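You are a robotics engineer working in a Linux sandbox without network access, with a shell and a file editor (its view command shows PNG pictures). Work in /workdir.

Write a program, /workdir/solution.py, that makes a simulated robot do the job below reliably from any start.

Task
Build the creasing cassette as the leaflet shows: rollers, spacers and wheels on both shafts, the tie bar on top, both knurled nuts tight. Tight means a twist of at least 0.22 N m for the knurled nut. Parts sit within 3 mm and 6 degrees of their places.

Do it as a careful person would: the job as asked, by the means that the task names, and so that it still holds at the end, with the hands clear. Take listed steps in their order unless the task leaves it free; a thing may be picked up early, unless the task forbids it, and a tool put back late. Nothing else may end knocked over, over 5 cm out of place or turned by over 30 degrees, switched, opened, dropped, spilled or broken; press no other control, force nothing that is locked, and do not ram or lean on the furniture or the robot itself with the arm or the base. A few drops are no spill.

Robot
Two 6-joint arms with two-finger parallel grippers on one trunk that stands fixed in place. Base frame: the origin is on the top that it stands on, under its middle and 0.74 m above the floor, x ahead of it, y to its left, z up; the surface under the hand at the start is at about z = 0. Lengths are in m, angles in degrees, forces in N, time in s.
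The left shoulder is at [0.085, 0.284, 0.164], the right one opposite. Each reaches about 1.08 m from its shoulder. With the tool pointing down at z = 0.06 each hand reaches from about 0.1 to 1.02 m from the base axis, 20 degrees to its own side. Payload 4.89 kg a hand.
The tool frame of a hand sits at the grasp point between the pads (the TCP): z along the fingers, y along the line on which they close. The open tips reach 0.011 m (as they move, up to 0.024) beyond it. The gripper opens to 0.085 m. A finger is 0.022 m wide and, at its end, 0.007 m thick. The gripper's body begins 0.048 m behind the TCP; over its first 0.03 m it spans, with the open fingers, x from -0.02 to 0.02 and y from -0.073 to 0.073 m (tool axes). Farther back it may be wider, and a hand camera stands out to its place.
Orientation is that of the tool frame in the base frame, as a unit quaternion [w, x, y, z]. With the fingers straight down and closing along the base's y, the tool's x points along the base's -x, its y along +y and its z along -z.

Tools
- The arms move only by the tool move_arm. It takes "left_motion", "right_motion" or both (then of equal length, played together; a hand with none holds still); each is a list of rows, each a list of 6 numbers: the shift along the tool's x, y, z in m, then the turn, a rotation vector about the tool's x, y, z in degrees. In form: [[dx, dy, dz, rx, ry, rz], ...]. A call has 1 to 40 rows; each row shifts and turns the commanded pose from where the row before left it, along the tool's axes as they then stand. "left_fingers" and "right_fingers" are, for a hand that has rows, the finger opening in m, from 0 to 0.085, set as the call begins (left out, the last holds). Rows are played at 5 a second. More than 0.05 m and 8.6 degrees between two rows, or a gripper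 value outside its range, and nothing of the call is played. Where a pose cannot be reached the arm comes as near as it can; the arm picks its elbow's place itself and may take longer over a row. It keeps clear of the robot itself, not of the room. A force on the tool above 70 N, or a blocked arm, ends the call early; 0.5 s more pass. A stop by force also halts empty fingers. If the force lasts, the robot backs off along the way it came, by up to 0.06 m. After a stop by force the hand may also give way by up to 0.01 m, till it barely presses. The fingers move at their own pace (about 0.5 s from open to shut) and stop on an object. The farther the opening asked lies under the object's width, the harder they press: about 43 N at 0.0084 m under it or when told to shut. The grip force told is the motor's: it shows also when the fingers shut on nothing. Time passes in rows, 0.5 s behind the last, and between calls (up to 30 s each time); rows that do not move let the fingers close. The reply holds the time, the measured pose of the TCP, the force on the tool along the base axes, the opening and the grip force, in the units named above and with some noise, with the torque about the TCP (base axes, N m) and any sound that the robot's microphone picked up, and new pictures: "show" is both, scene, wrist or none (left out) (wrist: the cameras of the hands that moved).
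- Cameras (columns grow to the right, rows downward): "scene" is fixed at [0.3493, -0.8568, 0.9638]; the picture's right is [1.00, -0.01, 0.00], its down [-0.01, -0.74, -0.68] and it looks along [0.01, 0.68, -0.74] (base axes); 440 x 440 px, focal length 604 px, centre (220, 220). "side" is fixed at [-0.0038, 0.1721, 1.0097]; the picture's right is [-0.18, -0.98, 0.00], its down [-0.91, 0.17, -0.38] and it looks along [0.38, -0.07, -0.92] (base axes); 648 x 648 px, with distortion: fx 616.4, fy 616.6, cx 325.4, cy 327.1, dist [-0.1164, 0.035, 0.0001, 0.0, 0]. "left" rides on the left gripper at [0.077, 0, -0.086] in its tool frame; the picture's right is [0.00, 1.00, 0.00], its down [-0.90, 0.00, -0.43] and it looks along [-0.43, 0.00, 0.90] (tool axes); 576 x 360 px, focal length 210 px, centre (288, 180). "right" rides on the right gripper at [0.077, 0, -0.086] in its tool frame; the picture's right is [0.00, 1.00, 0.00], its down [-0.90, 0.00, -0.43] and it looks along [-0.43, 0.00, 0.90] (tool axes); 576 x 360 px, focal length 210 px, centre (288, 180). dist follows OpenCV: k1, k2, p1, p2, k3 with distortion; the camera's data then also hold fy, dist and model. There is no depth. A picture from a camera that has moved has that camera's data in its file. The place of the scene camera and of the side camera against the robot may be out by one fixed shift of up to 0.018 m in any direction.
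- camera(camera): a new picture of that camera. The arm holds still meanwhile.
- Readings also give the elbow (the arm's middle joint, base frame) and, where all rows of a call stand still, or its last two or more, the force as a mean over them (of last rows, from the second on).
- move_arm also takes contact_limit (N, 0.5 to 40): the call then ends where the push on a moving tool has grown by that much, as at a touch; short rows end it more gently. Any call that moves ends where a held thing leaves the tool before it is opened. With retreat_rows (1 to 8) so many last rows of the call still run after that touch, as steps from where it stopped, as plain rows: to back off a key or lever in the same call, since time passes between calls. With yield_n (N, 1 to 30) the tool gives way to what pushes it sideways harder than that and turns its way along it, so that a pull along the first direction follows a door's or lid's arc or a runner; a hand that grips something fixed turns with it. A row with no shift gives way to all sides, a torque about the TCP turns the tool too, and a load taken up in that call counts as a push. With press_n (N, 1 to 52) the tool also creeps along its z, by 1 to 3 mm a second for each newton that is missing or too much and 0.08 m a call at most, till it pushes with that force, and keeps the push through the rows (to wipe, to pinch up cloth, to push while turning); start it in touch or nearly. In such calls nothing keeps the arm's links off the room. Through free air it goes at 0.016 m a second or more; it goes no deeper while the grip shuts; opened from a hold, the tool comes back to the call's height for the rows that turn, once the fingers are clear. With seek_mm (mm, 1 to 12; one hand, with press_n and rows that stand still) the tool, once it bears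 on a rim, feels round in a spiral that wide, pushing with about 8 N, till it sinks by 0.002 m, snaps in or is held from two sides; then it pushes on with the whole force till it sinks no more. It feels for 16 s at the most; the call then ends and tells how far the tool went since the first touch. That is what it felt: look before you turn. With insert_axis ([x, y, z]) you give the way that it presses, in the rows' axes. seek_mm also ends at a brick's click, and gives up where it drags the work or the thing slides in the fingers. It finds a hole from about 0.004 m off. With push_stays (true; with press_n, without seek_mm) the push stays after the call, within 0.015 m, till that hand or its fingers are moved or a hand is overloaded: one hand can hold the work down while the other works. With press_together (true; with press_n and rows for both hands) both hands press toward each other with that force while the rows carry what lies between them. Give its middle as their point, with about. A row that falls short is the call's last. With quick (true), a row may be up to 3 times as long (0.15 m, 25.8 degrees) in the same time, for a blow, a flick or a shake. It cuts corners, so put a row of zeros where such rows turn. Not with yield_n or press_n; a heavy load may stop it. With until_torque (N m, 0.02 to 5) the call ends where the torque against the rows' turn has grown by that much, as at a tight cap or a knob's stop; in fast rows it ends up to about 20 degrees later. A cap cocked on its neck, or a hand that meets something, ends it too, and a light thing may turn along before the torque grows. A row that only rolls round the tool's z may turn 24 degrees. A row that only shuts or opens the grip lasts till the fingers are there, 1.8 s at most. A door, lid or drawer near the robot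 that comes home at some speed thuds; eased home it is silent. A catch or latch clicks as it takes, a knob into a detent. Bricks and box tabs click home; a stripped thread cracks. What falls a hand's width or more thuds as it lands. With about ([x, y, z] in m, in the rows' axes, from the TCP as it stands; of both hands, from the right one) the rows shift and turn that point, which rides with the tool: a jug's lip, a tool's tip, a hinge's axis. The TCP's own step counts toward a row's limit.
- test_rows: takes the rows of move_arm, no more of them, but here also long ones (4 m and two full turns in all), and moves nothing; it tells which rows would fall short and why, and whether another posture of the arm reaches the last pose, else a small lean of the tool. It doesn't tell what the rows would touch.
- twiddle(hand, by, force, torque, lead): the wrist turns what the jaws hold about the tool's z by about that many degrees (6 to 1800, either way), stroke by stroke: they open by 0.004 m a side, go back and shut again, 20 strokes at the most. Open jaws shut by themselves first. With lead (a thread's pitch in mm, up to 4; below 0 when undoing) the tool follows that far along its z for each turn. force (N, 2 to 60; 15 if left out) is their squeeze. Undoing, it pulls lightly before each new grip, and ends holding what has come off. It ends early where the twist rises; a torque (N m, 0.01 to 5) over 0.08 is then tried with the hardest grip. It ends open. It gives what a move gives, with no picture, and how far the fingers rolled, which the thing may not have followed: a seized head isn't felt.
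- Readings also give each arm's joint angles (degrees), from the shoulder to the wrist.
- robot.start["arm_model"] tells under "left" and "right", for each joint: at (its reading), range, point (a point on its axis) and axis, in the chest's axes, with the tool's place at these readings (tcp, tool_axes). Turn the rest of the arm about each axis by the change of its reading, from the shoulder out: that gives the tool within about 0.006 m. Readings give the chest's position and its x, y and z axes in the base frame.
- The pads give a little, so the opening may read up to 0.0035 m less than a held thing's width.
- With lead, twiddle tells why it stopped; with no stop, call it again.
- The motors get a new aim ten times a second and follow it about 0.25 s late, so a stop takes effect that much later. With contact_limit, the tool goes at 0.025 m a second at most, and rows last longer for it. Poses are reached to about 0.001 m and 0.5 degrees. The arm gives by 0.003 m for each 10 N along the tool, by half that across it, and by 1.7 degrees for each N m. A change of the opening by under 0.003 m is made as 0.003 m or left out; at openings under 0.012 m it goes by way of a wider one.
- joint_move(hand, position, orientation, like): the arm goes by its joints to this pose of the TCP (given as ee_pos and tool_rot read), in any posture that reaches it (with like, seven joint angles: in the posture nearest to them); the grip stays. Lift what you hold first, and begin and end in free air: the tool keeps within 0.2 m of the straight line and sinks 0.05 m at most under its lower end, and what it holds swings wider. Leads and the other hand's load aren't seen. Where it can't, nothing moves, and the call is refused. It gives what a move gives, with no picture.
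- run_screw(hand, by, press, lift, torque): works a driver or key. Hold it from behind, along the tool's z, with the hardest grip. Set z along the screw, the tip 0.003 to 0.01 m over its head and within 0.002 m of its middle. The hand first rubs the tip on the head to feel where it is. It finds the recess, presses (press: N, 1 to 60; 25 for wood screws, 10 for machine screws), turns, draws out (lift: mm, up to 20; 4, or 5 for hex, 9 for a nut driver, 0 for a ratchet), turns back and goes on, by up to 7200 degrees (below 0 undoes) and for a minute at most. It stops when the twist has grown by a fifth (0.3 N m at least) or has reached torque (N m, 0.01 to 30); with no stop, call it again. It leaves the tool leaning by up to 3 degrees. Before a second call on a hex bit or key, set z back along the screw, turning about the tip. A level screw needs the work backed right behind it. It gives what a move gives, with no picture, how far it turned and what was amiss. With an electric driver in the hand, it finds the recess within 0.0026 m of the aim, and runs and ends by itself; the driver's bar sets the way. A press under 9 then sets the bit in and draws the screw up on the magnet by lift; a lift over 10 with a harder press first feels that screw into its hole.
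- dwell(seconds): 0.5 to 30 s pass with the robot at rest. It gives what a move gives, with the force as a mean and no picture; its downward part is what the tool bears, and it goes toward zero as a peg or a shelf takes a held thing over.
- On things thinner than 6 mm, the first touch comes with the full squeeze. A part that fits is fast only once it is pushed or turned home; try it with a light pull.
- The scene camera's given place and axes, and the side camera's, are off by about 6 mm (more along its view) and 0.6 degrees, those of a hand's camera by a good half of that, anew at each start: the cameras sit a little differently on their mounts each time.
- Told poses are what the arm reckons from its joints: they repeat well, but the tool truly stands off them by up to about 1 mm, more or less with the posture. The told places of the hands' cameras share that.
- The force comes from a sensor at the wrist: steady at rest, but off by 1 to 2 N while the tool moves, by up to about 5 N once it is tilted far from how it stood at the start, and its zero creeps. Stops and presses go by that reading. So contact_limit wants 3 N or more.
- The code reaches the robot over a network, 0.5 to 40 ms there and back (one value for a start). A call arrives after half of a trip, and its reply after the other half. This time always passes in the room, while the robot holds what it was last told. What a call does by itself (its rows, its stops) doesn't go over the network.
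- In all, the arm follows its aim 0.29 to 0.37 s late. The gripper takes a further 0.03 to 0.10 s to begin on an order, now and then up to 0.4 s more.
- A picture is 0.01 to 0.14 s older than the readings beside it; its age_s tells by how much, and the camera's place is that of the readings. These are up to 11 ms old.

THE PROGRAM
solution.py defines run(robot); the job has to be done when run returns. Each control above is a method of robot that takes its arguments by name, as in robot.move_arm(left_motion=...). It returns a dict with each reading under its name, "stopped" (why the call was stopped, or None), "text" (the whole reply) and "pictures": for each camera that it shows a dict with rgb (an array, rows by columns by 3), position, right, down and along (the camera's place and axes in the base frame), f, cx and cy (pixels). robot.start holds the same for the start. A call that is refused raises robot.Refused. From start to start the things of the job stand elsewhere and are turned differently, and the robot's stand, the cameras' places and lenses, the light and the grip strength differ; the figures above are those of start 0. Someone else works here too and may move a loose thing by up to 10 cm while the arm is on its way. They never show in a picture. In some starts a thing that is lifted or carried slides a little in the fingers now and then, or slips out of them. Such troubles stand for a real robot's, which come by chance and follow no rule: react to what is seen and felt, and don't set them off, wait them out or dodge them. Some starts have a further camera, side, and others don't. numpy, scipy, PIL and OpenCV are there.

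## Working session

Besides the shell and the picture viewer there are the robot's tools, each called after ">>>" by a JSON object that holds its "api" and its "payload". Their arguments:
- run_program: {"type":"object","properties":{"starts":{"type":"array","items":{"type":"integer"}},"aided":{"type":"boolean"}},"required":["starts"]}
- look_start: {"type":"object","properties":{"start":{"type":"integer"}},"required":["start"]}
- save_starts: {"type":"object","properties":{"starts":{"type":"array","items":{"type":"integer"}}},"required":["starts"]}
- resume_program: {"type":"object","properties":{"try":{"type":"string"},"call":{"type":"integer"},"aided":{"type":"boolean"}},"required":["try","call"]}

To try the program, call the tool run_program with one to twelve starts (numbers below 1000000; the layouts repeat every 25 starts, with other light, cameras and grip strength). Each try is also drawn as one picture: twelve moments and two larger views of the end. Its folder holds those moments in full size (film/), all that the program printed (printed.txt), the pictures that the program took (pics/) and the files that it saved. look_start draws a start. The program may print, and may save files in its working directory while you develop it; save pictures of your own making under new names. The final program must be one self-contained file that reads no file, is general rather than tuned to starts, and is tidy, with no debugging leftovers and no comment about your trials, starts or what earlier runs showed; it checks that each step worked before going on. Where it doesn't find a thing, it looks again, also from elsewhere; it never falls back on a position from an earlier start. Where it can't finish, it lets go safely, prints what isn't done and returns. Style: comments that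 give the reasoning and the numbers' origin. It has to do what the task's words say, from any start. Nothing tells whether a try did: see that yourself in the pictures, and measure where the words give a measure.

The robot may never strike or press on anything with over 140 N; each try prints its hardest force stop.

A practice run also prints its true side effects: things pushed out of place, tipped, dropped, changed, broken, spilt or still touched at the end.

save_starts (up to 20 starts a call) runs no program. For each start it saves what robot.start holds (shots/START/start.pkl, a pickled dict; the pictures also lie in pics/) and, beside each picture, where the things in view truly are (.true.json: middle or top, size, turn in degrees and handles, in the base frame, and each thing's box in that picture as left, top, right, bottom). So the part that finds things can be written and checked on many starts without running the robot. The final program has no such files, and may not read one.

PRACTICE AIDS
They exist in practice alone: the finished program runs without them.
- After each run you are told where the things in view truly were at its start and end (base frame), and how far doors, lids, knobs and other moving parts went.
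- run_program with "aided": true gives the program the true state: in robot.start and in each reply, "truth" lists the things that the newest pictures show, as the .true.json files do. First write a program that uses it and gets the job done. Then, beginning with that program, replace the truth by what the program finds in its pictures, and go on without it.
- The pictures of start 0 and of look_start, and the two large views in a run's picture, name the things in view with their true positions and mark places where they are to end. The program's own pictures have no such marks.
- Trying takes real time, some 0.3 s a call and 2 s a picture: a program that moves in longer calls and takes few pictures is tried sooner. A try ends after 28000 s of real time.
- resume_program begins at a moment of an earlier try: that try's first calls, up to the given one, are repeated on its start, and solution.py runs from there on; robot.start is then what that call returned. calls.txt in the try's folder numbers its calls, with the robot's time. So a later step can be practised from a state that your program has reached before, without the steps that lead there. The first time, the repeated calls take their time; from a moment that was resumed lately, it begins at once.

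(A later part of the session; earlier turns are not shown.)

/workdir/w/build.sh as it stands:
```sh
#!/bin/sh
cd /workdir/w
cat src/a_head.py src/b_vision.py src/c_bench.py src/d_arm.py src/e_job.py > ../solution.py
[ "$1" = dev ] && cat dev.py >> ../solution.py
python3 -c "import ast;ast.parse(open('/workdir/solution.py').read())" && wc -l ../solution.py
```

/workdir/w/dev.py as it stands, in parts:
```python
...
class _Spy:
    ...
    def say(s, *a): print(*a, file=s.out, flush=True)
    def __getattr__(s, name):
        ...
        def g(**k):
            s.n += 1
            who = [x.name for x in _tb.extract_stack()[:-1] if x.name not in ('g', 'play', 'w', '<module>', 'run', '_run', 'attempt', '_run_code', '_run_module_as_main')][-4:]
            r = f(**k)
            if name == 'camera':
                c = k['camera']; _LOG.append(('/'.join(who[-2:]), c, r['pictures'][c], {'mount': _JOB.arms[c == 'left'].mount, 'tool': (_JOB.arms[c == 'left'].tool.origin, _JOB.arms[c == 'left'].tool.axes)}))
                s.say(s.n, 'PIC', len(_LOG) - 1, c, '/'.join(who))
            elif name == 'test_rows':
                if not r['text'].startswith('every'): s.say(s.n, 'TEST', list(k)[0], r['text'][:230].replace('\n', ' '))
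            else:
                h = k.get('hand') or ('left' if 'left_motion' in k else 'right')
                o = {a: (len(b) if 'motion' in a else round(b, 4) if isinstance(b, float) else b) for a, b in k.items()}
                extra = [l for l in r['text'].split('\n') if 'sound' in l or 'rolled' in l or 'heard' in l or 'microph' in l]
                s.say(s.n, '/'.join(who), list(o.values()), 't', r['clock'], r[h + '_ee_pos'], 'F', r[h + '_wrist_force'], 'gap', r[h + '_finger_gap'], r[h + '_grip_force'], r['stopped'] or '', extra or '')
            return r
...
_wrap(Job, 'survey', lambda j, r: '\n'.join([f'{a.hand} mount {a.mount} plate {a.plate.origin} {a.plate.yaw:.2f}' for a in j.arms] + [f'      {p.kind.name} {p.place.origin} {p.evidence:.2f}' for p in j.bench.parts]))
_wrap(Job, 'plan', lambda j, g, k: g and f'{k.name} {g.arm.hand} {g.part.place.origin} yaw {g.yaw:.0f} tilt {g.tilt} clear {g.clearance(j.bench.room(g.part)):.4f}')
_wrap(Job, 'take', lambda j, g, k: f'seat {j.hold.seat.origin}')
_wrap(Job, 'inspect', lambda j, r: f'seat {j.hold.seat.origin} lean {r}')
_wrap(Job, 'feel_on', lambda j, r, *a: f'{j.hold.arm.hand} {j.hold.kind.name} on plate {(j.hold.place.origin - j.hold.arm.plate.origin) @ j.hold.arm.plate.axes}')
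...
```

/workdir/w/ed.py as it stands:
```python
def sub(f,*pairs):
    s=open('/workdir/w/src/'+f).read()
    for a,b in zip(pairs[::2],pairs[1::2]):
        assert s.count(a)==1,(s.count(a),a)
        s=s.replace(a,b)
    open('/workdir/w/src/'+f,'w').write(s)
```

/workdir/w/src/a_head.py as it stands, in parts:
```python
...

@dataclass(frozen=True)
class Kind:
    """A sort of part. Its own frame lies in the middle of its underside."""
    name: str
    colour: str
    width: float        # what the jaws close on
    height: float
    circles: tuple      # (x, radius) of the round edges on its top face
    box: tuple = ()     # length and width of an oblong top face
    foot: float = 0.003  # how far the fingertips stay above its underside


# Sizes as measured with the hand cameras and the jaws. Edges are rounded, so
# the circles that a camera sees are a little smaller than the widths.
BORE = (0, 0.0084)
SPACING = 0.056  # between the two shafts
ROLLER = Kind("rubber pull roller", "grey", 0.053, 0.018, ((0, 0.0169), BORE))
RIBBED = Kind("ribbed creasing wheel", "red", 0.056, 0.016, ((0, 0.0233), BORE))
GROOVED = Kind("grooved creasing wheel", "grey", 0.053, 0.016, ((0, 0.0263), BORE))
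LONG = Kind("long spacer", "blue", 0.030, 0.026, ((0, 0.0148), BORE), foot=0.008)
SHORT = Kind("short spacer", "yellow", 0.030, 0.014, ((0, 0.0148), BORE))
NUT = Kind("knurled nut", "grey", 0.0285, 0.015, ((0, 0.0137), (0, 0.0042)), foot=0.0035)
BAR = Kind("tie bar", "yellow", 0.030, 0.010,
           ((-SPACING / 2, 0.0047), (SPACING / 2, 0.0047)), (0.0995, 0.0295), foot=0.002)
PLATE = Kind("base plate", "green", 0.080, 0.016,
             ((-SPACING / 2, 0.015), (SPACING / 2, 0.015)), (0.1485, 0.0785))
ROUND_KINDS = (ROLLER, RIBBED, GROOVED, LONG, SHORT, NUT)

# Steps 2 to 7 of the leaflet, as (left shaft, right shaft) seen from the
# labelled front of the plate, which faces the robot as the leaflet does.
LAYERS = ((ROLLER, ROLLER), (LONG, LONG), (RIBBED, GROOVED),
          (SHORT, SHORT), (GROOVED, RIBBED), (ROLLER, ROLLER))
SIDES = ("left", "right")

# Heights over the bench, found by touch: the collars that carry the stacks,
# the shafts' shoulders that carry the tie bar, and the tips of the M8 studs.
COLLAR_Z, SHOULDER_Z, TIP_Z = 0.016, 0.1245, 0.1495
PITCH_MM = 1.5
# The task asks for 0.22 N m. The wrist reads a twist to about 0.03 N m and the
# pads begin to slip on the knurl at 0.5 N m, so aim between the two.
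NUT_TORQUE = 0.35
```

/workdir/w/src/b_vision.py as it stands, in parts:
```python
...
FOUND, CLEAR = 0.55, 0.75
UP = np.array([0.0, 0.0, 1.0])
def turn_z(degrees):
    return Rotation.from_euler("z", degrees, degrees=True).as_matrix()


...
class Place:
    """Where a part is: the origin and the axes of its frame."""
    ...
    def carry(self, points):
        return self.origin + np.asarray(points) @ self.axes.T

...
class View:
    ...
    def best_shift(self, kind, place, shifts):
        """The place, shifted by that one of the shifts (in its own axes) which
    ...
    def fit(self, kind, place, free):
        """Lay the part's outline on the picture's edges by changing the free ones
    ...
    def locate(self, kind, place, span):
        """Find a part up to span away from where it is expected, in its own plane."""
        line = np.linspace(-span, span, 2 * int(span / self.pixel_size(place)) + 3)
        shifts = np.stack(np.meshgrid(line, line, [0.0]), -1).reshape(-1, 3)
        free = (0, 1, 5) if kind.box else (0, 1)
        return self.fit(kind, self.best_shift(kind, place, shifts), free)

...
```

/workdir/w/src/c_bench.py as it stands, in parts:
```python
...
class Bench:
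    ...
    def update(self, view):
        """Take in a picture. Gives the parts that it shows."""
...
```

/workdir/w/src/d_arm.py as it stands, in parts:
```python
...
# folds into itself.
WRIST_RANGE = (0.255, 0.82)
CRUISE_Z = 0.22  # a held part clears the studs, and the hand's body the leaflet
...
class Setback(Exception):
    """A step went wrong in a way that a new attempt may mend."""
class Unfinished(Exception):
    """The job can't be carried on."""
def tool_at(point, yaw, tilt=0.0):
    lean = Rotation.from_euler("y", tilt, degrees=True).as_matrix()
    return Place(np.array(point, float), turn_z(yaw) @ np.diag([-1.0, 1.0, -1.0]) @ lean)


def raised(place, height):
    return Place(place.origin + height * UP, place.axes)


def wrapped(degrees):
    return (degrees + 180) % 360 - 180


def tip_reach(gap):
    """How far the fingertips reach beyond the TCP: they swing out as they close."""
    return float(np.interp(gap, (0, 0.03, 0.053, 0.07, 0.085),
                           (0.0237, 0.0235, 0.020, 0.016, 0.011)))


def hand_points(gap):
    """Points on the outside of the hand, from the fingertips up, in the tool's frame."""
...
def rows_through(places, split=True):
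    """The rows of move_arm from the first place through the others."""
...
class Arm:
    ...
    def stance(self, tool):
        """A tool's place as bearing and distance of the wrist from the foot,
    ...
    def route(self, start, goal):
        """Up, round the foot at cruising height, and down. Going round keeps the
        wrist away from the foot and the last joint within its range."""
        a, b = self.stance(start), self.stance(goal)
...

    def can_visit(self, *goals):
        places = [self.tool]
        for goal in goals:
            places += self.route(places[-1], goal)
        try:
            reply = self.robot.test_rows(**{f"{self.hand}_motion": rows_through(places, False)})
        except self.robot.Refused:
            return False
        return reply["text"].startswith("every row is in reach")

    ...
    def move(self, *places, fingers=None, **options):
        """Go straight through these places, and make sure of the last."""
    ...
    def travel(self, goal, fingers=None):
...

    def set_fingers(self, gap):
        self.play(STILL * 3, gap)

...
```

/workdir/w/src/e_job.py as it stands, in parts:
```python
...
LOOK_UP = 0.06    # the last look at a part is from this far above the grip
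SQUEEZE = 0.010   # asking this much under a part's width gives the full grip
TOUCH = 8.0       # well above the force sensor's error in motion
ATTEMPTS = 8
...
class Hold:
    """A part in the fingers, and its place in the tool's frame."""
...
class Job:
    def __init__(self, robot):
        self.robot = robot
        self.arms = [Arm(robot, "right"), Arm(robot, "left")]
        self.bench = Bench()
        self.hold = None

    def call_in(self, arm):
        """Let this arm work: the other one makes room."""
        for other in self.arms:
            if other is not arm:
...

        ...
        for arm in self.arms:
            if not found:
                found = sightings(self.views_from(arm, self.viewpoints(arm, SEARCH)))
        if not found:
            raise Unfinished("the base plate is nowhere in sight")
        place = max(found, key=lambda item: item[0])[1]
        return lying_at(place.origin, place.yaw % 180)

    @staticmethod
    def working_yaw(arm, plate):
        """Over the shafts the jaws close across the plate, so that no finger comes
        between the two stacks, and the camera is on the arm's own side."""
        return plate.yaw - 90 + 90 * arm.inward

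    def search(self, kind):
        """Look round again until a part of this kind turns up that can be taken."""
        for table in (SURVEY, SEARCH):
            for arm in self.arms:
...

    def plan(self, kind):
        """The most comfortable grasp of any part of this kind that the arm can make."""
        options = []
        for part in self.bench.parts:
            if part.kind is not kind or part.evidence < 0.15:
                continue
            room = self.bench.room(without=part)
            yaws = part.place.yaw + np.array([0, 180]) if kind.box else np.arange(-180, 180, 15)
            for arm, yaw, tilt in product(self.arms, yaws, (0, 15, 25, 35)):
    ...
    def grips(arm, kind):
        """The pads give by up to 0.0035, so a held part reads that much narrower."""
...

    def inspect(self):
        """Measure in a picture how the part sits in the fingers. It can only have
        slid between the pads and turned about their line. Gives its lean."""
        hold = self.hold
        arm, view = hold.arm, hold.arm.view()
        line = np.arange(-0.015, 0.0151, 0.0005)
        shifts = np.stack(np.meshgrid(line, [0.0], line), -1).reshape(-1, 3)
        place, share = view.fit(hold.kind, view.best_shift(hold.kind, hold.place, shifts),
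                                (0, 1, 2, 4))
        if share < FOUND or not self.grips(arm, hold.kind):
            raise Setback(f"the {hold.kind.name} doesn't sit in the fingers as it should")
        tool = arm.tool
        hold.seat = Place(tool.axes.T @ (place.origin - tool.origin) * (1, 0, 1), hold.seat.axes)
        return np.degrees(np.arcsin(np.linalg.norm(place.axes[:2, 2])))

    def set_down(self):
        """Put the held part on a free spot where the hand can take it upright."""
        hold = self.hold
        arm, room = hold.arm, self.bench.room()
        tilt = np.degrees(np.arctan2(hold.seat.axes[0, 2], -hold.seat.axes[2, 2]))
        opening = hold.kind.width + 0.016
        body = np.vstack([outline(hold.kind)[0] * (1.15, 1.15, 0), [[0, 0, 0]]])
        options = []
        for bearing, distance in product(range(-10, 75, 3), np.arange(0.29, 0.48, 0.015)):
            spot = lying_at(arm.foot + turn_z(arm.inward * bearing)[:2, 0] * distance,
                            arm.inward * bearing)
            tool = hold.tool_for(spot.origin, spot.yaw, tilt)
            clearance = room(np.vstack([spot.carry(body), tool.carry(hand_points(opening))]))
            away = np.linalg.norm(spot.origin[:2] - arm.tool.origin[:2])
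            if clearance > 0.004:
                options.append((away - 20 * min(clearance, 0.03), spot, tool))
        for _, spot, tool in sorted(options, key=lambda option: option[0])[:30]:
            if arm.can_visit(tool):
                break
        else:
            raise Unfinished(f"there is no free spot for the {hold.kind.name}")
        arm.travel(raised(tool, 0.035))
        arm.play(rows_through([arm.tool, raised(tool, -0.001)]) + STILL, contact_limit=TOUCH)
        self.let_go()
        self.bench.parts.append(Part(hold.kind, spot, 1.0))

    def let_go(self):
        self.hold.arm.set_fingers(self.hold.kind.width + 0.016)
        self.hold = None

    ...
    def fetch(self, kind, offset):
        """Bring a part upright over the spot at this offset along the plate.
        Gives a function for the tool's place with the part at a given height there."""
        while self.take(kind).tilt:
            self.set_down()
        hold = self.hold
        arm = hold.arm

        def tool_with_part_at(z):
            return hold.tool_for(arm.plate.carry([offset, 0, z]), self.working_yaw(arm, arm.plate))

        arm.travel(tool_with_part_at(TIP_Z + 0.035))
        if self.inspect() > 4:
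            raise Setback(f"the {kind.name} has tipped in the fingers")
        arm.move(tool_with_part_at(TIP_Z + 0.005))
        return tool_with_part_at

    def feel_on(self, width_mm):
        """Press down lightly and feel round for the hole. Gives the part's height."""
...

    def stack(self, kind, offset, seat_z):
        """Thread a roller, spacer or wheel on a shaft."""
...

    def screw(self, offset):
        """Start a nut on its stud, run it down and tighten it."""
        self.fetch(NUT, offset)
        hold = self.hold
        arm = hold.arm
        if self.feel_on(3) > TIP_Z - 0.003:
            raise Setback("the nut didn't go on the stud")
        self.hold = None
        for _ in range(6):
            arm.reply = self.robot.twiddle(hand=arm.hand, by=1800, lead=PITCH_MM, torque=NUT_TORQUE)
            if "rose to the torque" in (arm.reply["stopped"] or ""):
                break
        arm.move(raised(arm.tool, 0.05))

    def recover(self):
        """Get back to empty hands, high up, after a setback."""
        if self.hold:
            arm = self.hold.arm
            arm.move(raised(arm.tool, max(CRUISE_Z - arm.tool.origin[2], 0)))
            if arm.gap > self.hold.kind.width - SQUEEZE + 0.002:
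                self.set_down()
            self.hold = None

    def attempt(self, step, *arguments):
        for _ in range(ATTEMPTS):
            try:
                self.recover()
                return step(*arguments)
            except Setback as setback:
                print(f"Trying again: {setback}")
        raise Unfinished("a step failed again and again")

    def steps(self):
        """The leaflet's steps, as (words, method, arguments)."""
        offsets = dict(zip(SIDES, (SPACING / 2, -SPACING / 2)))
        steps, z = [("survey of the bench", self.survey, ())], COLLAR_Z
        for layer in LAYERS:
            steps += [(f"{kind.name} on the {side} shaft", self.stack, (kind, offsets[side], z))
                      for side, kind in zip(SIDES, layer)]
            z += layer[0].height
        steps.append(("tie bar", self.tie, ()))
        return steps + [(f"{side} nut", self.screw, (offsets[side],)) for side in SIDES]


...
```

View /workdir/w/v.png

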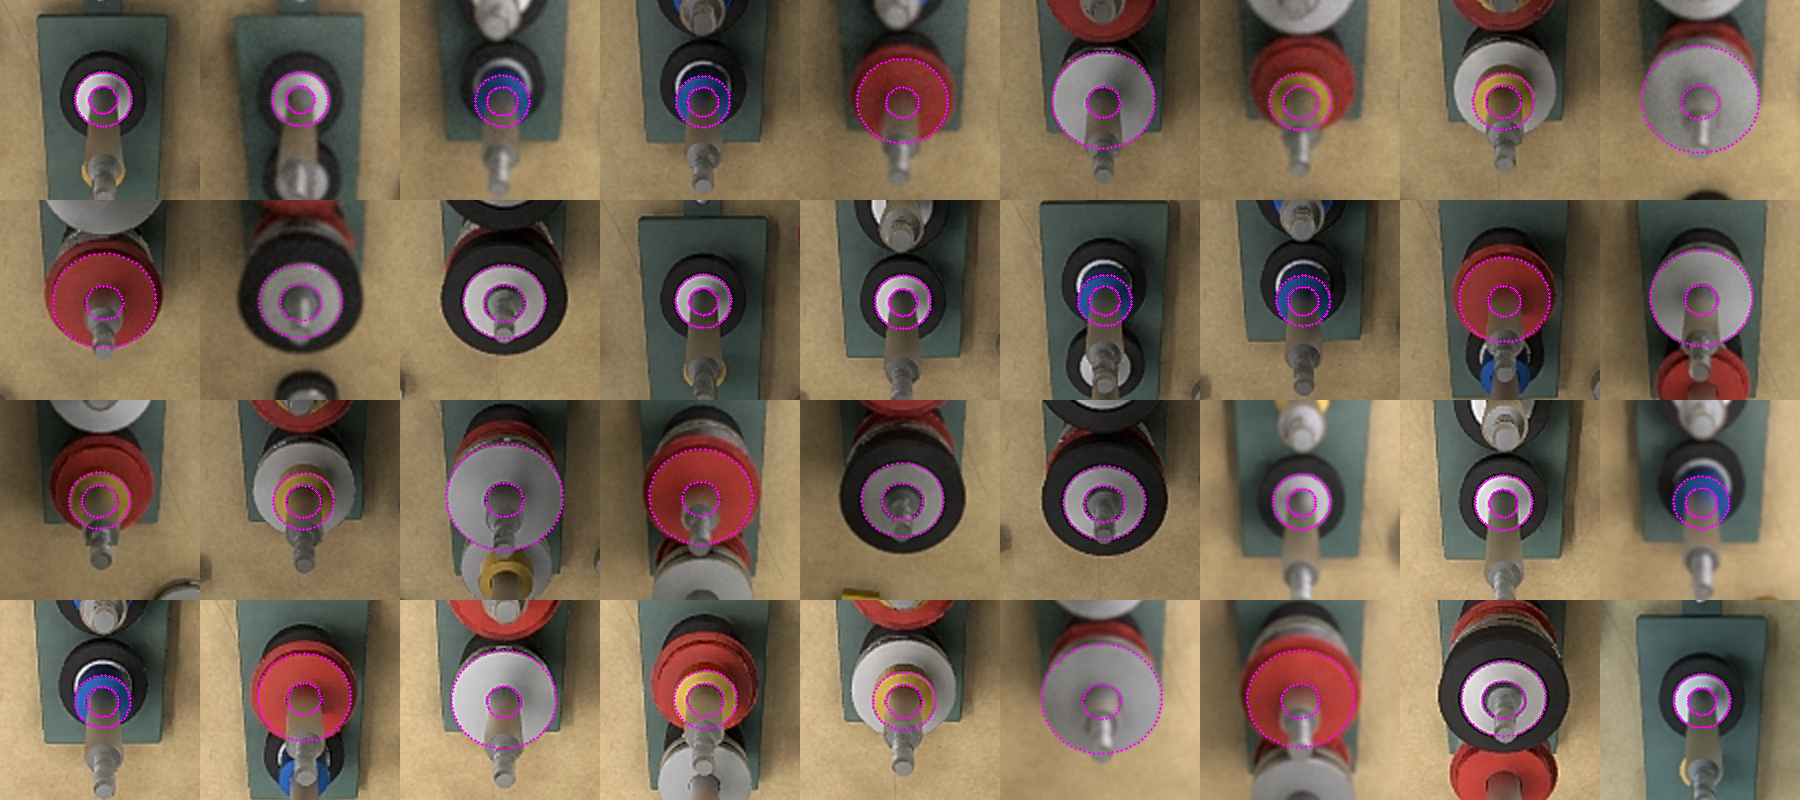

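```bash
cd /workdir/w; python3 - <<'E'
from ed import sub
sub('a_head.py','foot=0.0035)','foot=0.0045)')
sub('d_arm.py','WRIST_RANGE = (0.255, 0.82)','WRIST_RANGE = (0.25, 0.82)',
'''    def can_visit(self, *goals):
        places = [self.tool]
        for goal in goals:
            places += self.route(places[-1], goal)
        try:
            reply = self.robot.test_rows(**{f"{self.hand}_motion": rows_through(places, False)})
''','''    def can_visit(self, goal, *further):
        """Whether the arm can travel to the goal, and from there through further places."""
        rows = rows_through([self.tool, *self.route(self.tool, goal), *further], split=False)
        try:
            reply = self.robot.test_rows(**{f"{self.hand}_motion": rows})
''')
s=open('src/e_job.py').read()
a=s.index('@dataclass\nclass Grasp'); b=s.index('@dataclass\nclass Hold')
s=s[:a]+'''@dataclass
class Grasp:
    """One way to pick up a part. Next to an arm's foot only a leaning hand gets
    there, and the tie bar may have to be taken near an end or askew."""
    arm: Arm
    part: Part
    turn: float   # the tool's yaw against the part's
    tilt: float
    along: float  # from the part's middle, along its x

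    @property
    def skew(self):
        """How far the closing jaws will turn the part."""
        return wrapped(2 * self.turn) / 2 if self.part.kind.box else 0.0

    @property
    def plain(self):
        """Whether the part can go on the shafts as it is held."""
        return not (self.tilt or self.along or self.skew)

    @property
    def opening(self):
        skew = np.radians(abs(self.skew))
        return self.part.kind.width / np.cos(skew) + 0.022 * np.tan(skew) + SPARE

    @property
    def point(self):
        return self.part.place.carry([self.along, 0, 0])

    @property
    def tool(self):
        """The pads, 0.012 back from their ends, straddle the point, with their
        lowest corners just clear of the part's underside."""
        kind, lean = self.part.kind, np.radians(self.tilt)
        height = kind.foot + 0.012 * np.cos(lean) + 0.011 * np.sin(lean)
        pads = tool_at(self.point + height * UP, self.part.place.yaw + self.turn, self.tilt)
        return Place(pads.carry([0, 0, 0.012 - tip_reach(kind.width)]), pads.axes)

    @property
    def lookout(self):
        """Drawn back and up to where the camera sees the part ahead of the fingers."""
        tool = self.tool
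        back = tool.carry([0, 0, -LOOK_UP])
        return Place(np.array([*back[:2], tool.origin[2] + LOOK_UP]), tool.axes)

    def clearance(self, room):
        points = hand_points(self.opening)
        return room(np.vstack([self.tool.carry(points), self.lookout.carry(points)]))

    def hold(self):
        """The jaws centre the part on their line and turn it square to the tool."""
        tool = self.arm.tool
        origin = self.point + turn_z(self.skew) @ (self.part.place.origin - self.point)
        seat = Place(tool.axes.T @ (origin - tool.origin) * (1, 0, 1),
                     tool_at(UP, 0, self.tilt).axes.T)
        return Hold(self.arm, self.part.kind, seat)


'''+s[b:]
a=s.index('    def plan(self, kind):'); b=s.index('    @staticmethod\n    def grips')
s=s[:a]+'''    def grasps(self, part):
        """The ways to take this part that leave room for the hand, each with its cost."""
        room = self.bench.room(without=part)
        ways = (product(np.add.outer((0, 180), (0, 20, -20, 40, -40)).flat, (0, 0.03, -0.03))
                if part.kind.box else product(range(-180, 180, 15), [0]))
        for arm, (turn, along), tilt in product(self.arms, ways, (0, 15, 25, 35, 45, 55)):
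            grasp = Grasp(arm, part, turn, tilt, along)
            _, distance, _, twist, _ = arm.stance(grasp.tool)
            if not WRIST_RANGE[0] < distance < WRIST_RANGE[1] or abs(twist) > 150:
                continue
            clearance = grasp.clearance(room)
            if clearance < 0.003:
                continue
            failures = sum(other.arm is arm and other.tilt == tilt
                           and np.linalg.norm(other.point - grasp.point) < 0.02
                           and abs(wrapped(other.turn - turn)) < 40 for other in self.failed)
            # In rough order of weight: a doubtful part, a way that has failed, having
            # to set the part down again, tight room, a long reach, a turned wrist.
            yield (10 * (not part.sure) + 4 * failures + 2 * (not grasp.plain) + tilt / 30
                   + abs(grasp.skew) / 20 + 20 * abs(along) + 200 * max(0.018 - clearance, 0)
                   + 3 * abs(distance - 0.4) + abs(twist) / 200), grasp

    def plan(self, kind):
        """The most comfortable grasp of any part of this kind that the arm can make."""
        options = [option for part in self.bench.parts if part.kind is kind and part.evidence > 0.15
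                   for option in self.grasps(part)]
        tried = Counter()
        for _, grasp in sorted(options, key=lambda option: option[0]):
            arm = grasp.arm
            other_foot = next(other.foot for other in self.arms if other is not arm)
            tried[arm, grasp.part, grasp.tilt] += 1
            if (tried[arm, grasp.part, grasp.tilt] > 15  # no use to ask about every yaw
                    or np.linalg.norm(grasp.point[:2] - other_foot) < WRIST_RANGE[0]):
                continue
            self.call_in(arm)
            over_plate = tool_at(arm.plate.carry(CRUISE_Z * UP), self.working_yaw(arm, arm.plate))
            if arm.can_visit(grasp.lookout, raised(grasp.tool, 0.035), grasp.tool,
                             *arm.route(grasp.tool, over_plate)):
                return grasp
        return None

    def take(self, kind):
        """Pick up a part of this kind; gives the grasp."""
        grasp = self.plan(kind) or self.search(kind)
        arm, part = grasp.arm, grasp.part
        self.failed.append(grasp)  # until it has worked
        arm.travel(grasp.lookout, fingers=grasp.opening)
        # Somebody may have moved the part meanwhile.
        if part not in self.bench.update(arm.view()):
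            self.bench.parts = [other for other in self.bench.parts if other is not part]
            arm.travel(raised(arm.tool, 0.12), fingers=0.085)
            self.bench.update(arm.view())
            raise Setback(f"the {kind.name} isn't where it was")
        if grasp.clearance(self.bench.room(without=part)) < 0.002:
            raise Setback(f"there is no room for the fingers beside the {kind.name}")
        arm.move(raised(grasp.tool, 0.035))
        arm.move(grasp.tool, contact_limit=TOUCH)
        arm.set_fingers(kind.width - SQUEEZE)
        if not self.grips(arm, kind):
            arm.set_fingers(grasp.opening)
            arm.move(raised(arm.tool, 0.15))
            self.bench.update(arm.view())
            raise Setback(f"the jaws missed the {kind.name}")
        self.failed.pop()
        self.bench.parts.remove(part)
        self.hold = grasp.hold()
        return grasp

'''+s[b:]
a=s.index('    def inspect(self):'); b=s.index('    def set_down(self):')
s=s[:a]+'''    def inspect(self):
        """Measure in a picture how the part sits in the fingers."""
        hold = self.hold
        arm, view = hold.arm, hold.arm.view()
        if not self.grips(arm, hold.kind):
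            raise Setback(f"the {hold.kind.name} has left the fingers")
        place, share = view.locate(hold.kind, hold.place, 0.003)
        if share < 0.65 or np.linalg.norm(place.origin - hold.place.origin) > 0.002:
            # It has slid between the pads, or turned about their line. Its depth then
            # has to come from its size in the picture, which is less exact.
            line = np.arange(-0.015, 0.0151, 0.0005)
            shifts = np.stack(np.meshgrid(line, [0.0], line), -1).reshape(-1, 3)
            place, share = view.fit(hold.kind, view.best_shift(hold.kind, hold.place, shifts),
                                    (0, 1, 2, 4))
            if share < FOUND or place.axes[2, 2] < np.cos(np.radians(4)):
                raise Setback(f"the {hold.kind.name} has tipped in the fingers")
        tool = arm.tool
        hold.seat = Place(tool.axes.T @ (place.origin - tool.origin) * (1, 0, 1), hold.seat.axes)

'''+s[b:]
a=s.index('    def screw(self, offset):'); b=s.index('    def recover(self):')
s=s[:a]+'''    def screw(self, offset):
        """Start a nut on its stud, run it down and tighten it."""
        self.fetch(NUT, offset)
        if self.feel_on(3) > TIP_Z - 0.003:
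            raise Setback("the nut didn't go on the stud")
        hold, self.hold = self.hold, None
        self.tighten(hold)
        self.nuts.append((hold, hold.arm.tool))
        hold.arm.move(raised(hold.arm.tool, 0.05))

    def tighten(self, hold):
        """Turn the nut between the jaws until it is down on the tie bar and tight."""
        arm, seat_z = hold.arm, SHOULDER_Z + BAR.height
        for _ in range(8):
            # The hand follows the thread. Where the pads slip it gets ahead of the
            # nut, so it is never let go more than one turn below the nut's seat.
            left = hold.place.origin[2] - seat_z
            if left < -0.001:
                arm.move(raised(arm.tool, -left))
            turns = max(left, 0) * 1000 / PITCH_MM + 1
            arm.reply = self.robot.twiddle(hand=arm.hand, by=min(360 * turns, 1800),
                                           lead=PITCH_MM, torque=NUT_TORQUE)
            if "rose to the torque" in (arm.reply["stopped"] or ""):
                if hold.place.origin[2] > seat_z + 0.003:
                    raise Unfinished("a nut binds before it is down")
                return
        raise Unfinished("a nut doesn't come tight")

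    def check_nuts(self):
        """Try both nuts once more, now that the tie bar is clamped at both ends."""
        for hold, tool in self.nuts:
            arm = hold.arm
            self.call_in(arm)
            arm.travel(raised(tool, 0.025), fingers=NUT.width + SPARE)
            arm.move(tool, contact_limit=TOUCH)
            self.tighten(hold)
            arm.move(raised(arm.tool, 0.05))

'''+s[b:]
open('src/e_job.py','w').write(s)
sub('e_job.py','TOUCH = 8.0','SPARE = 0.016     # the jaws open this much wider than a part\nTOUCH = 8.0',
'        self.hold = None\n\n    def call_in','        self.hold = None\n        self.failed = []  # grasps that went wrong\n        self.nuts = []    # how the hand held each nut when it came tight\n\n    def call_in',
'opening = hold.kind.width + 0.016','opening = hold.kind.width + SPARE','self.hold.kind.width + 0.016','self.hold.kind.width + SPARE',
'while self.take(kind).tilt:','while not self.take(kind).plain:',
'''        if self.inspect() > 4:
            raise Setback(f"the {kind.name} has tipped in the fingers")
''','''        self.inspect()
''',
'''        return steps + [(f"{side} nut", self.screw, (offsets[side],)) for side in SIDES]''',
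'''        steps += [(f"{side} nut", self.screw, (offsets[side],)) for side in SIDES]
        return steps + [("check of both nuts", self.check_nuts, ())]''')
s=open('dev.py').read()
s=s.replace("yaw {g.yaw:.0f} tilt {g.tilt}","turn {g.turn:.0f} tilt {g.tilt} along {g.along}").replace(" lean {r}","")
s=s.replace("if not r['text'].startswith('every'): s.say(s.n, 'TEST', list(k)[0], r['text'][:230].replace('\\n', ' '))","if not r['text'].startswith('every'): s.say(s.n, 'TEST', list(k)[0], r['text'][28:130].replace('\\n', ' '))")
s=s.replace("r['stopped'] or '', extra or '')","(r['stopped'] or '').split('; the commanded')[0], extra or '', {a: b for a, b in r.items() if a not in s._r.start and a not in ('fingers rolled', 'strokes') and 'mean' not in a} or '')")
open('dev.py','w').write(s)
E
./build.sh dev
```

```text
1080 ../solution.py
```

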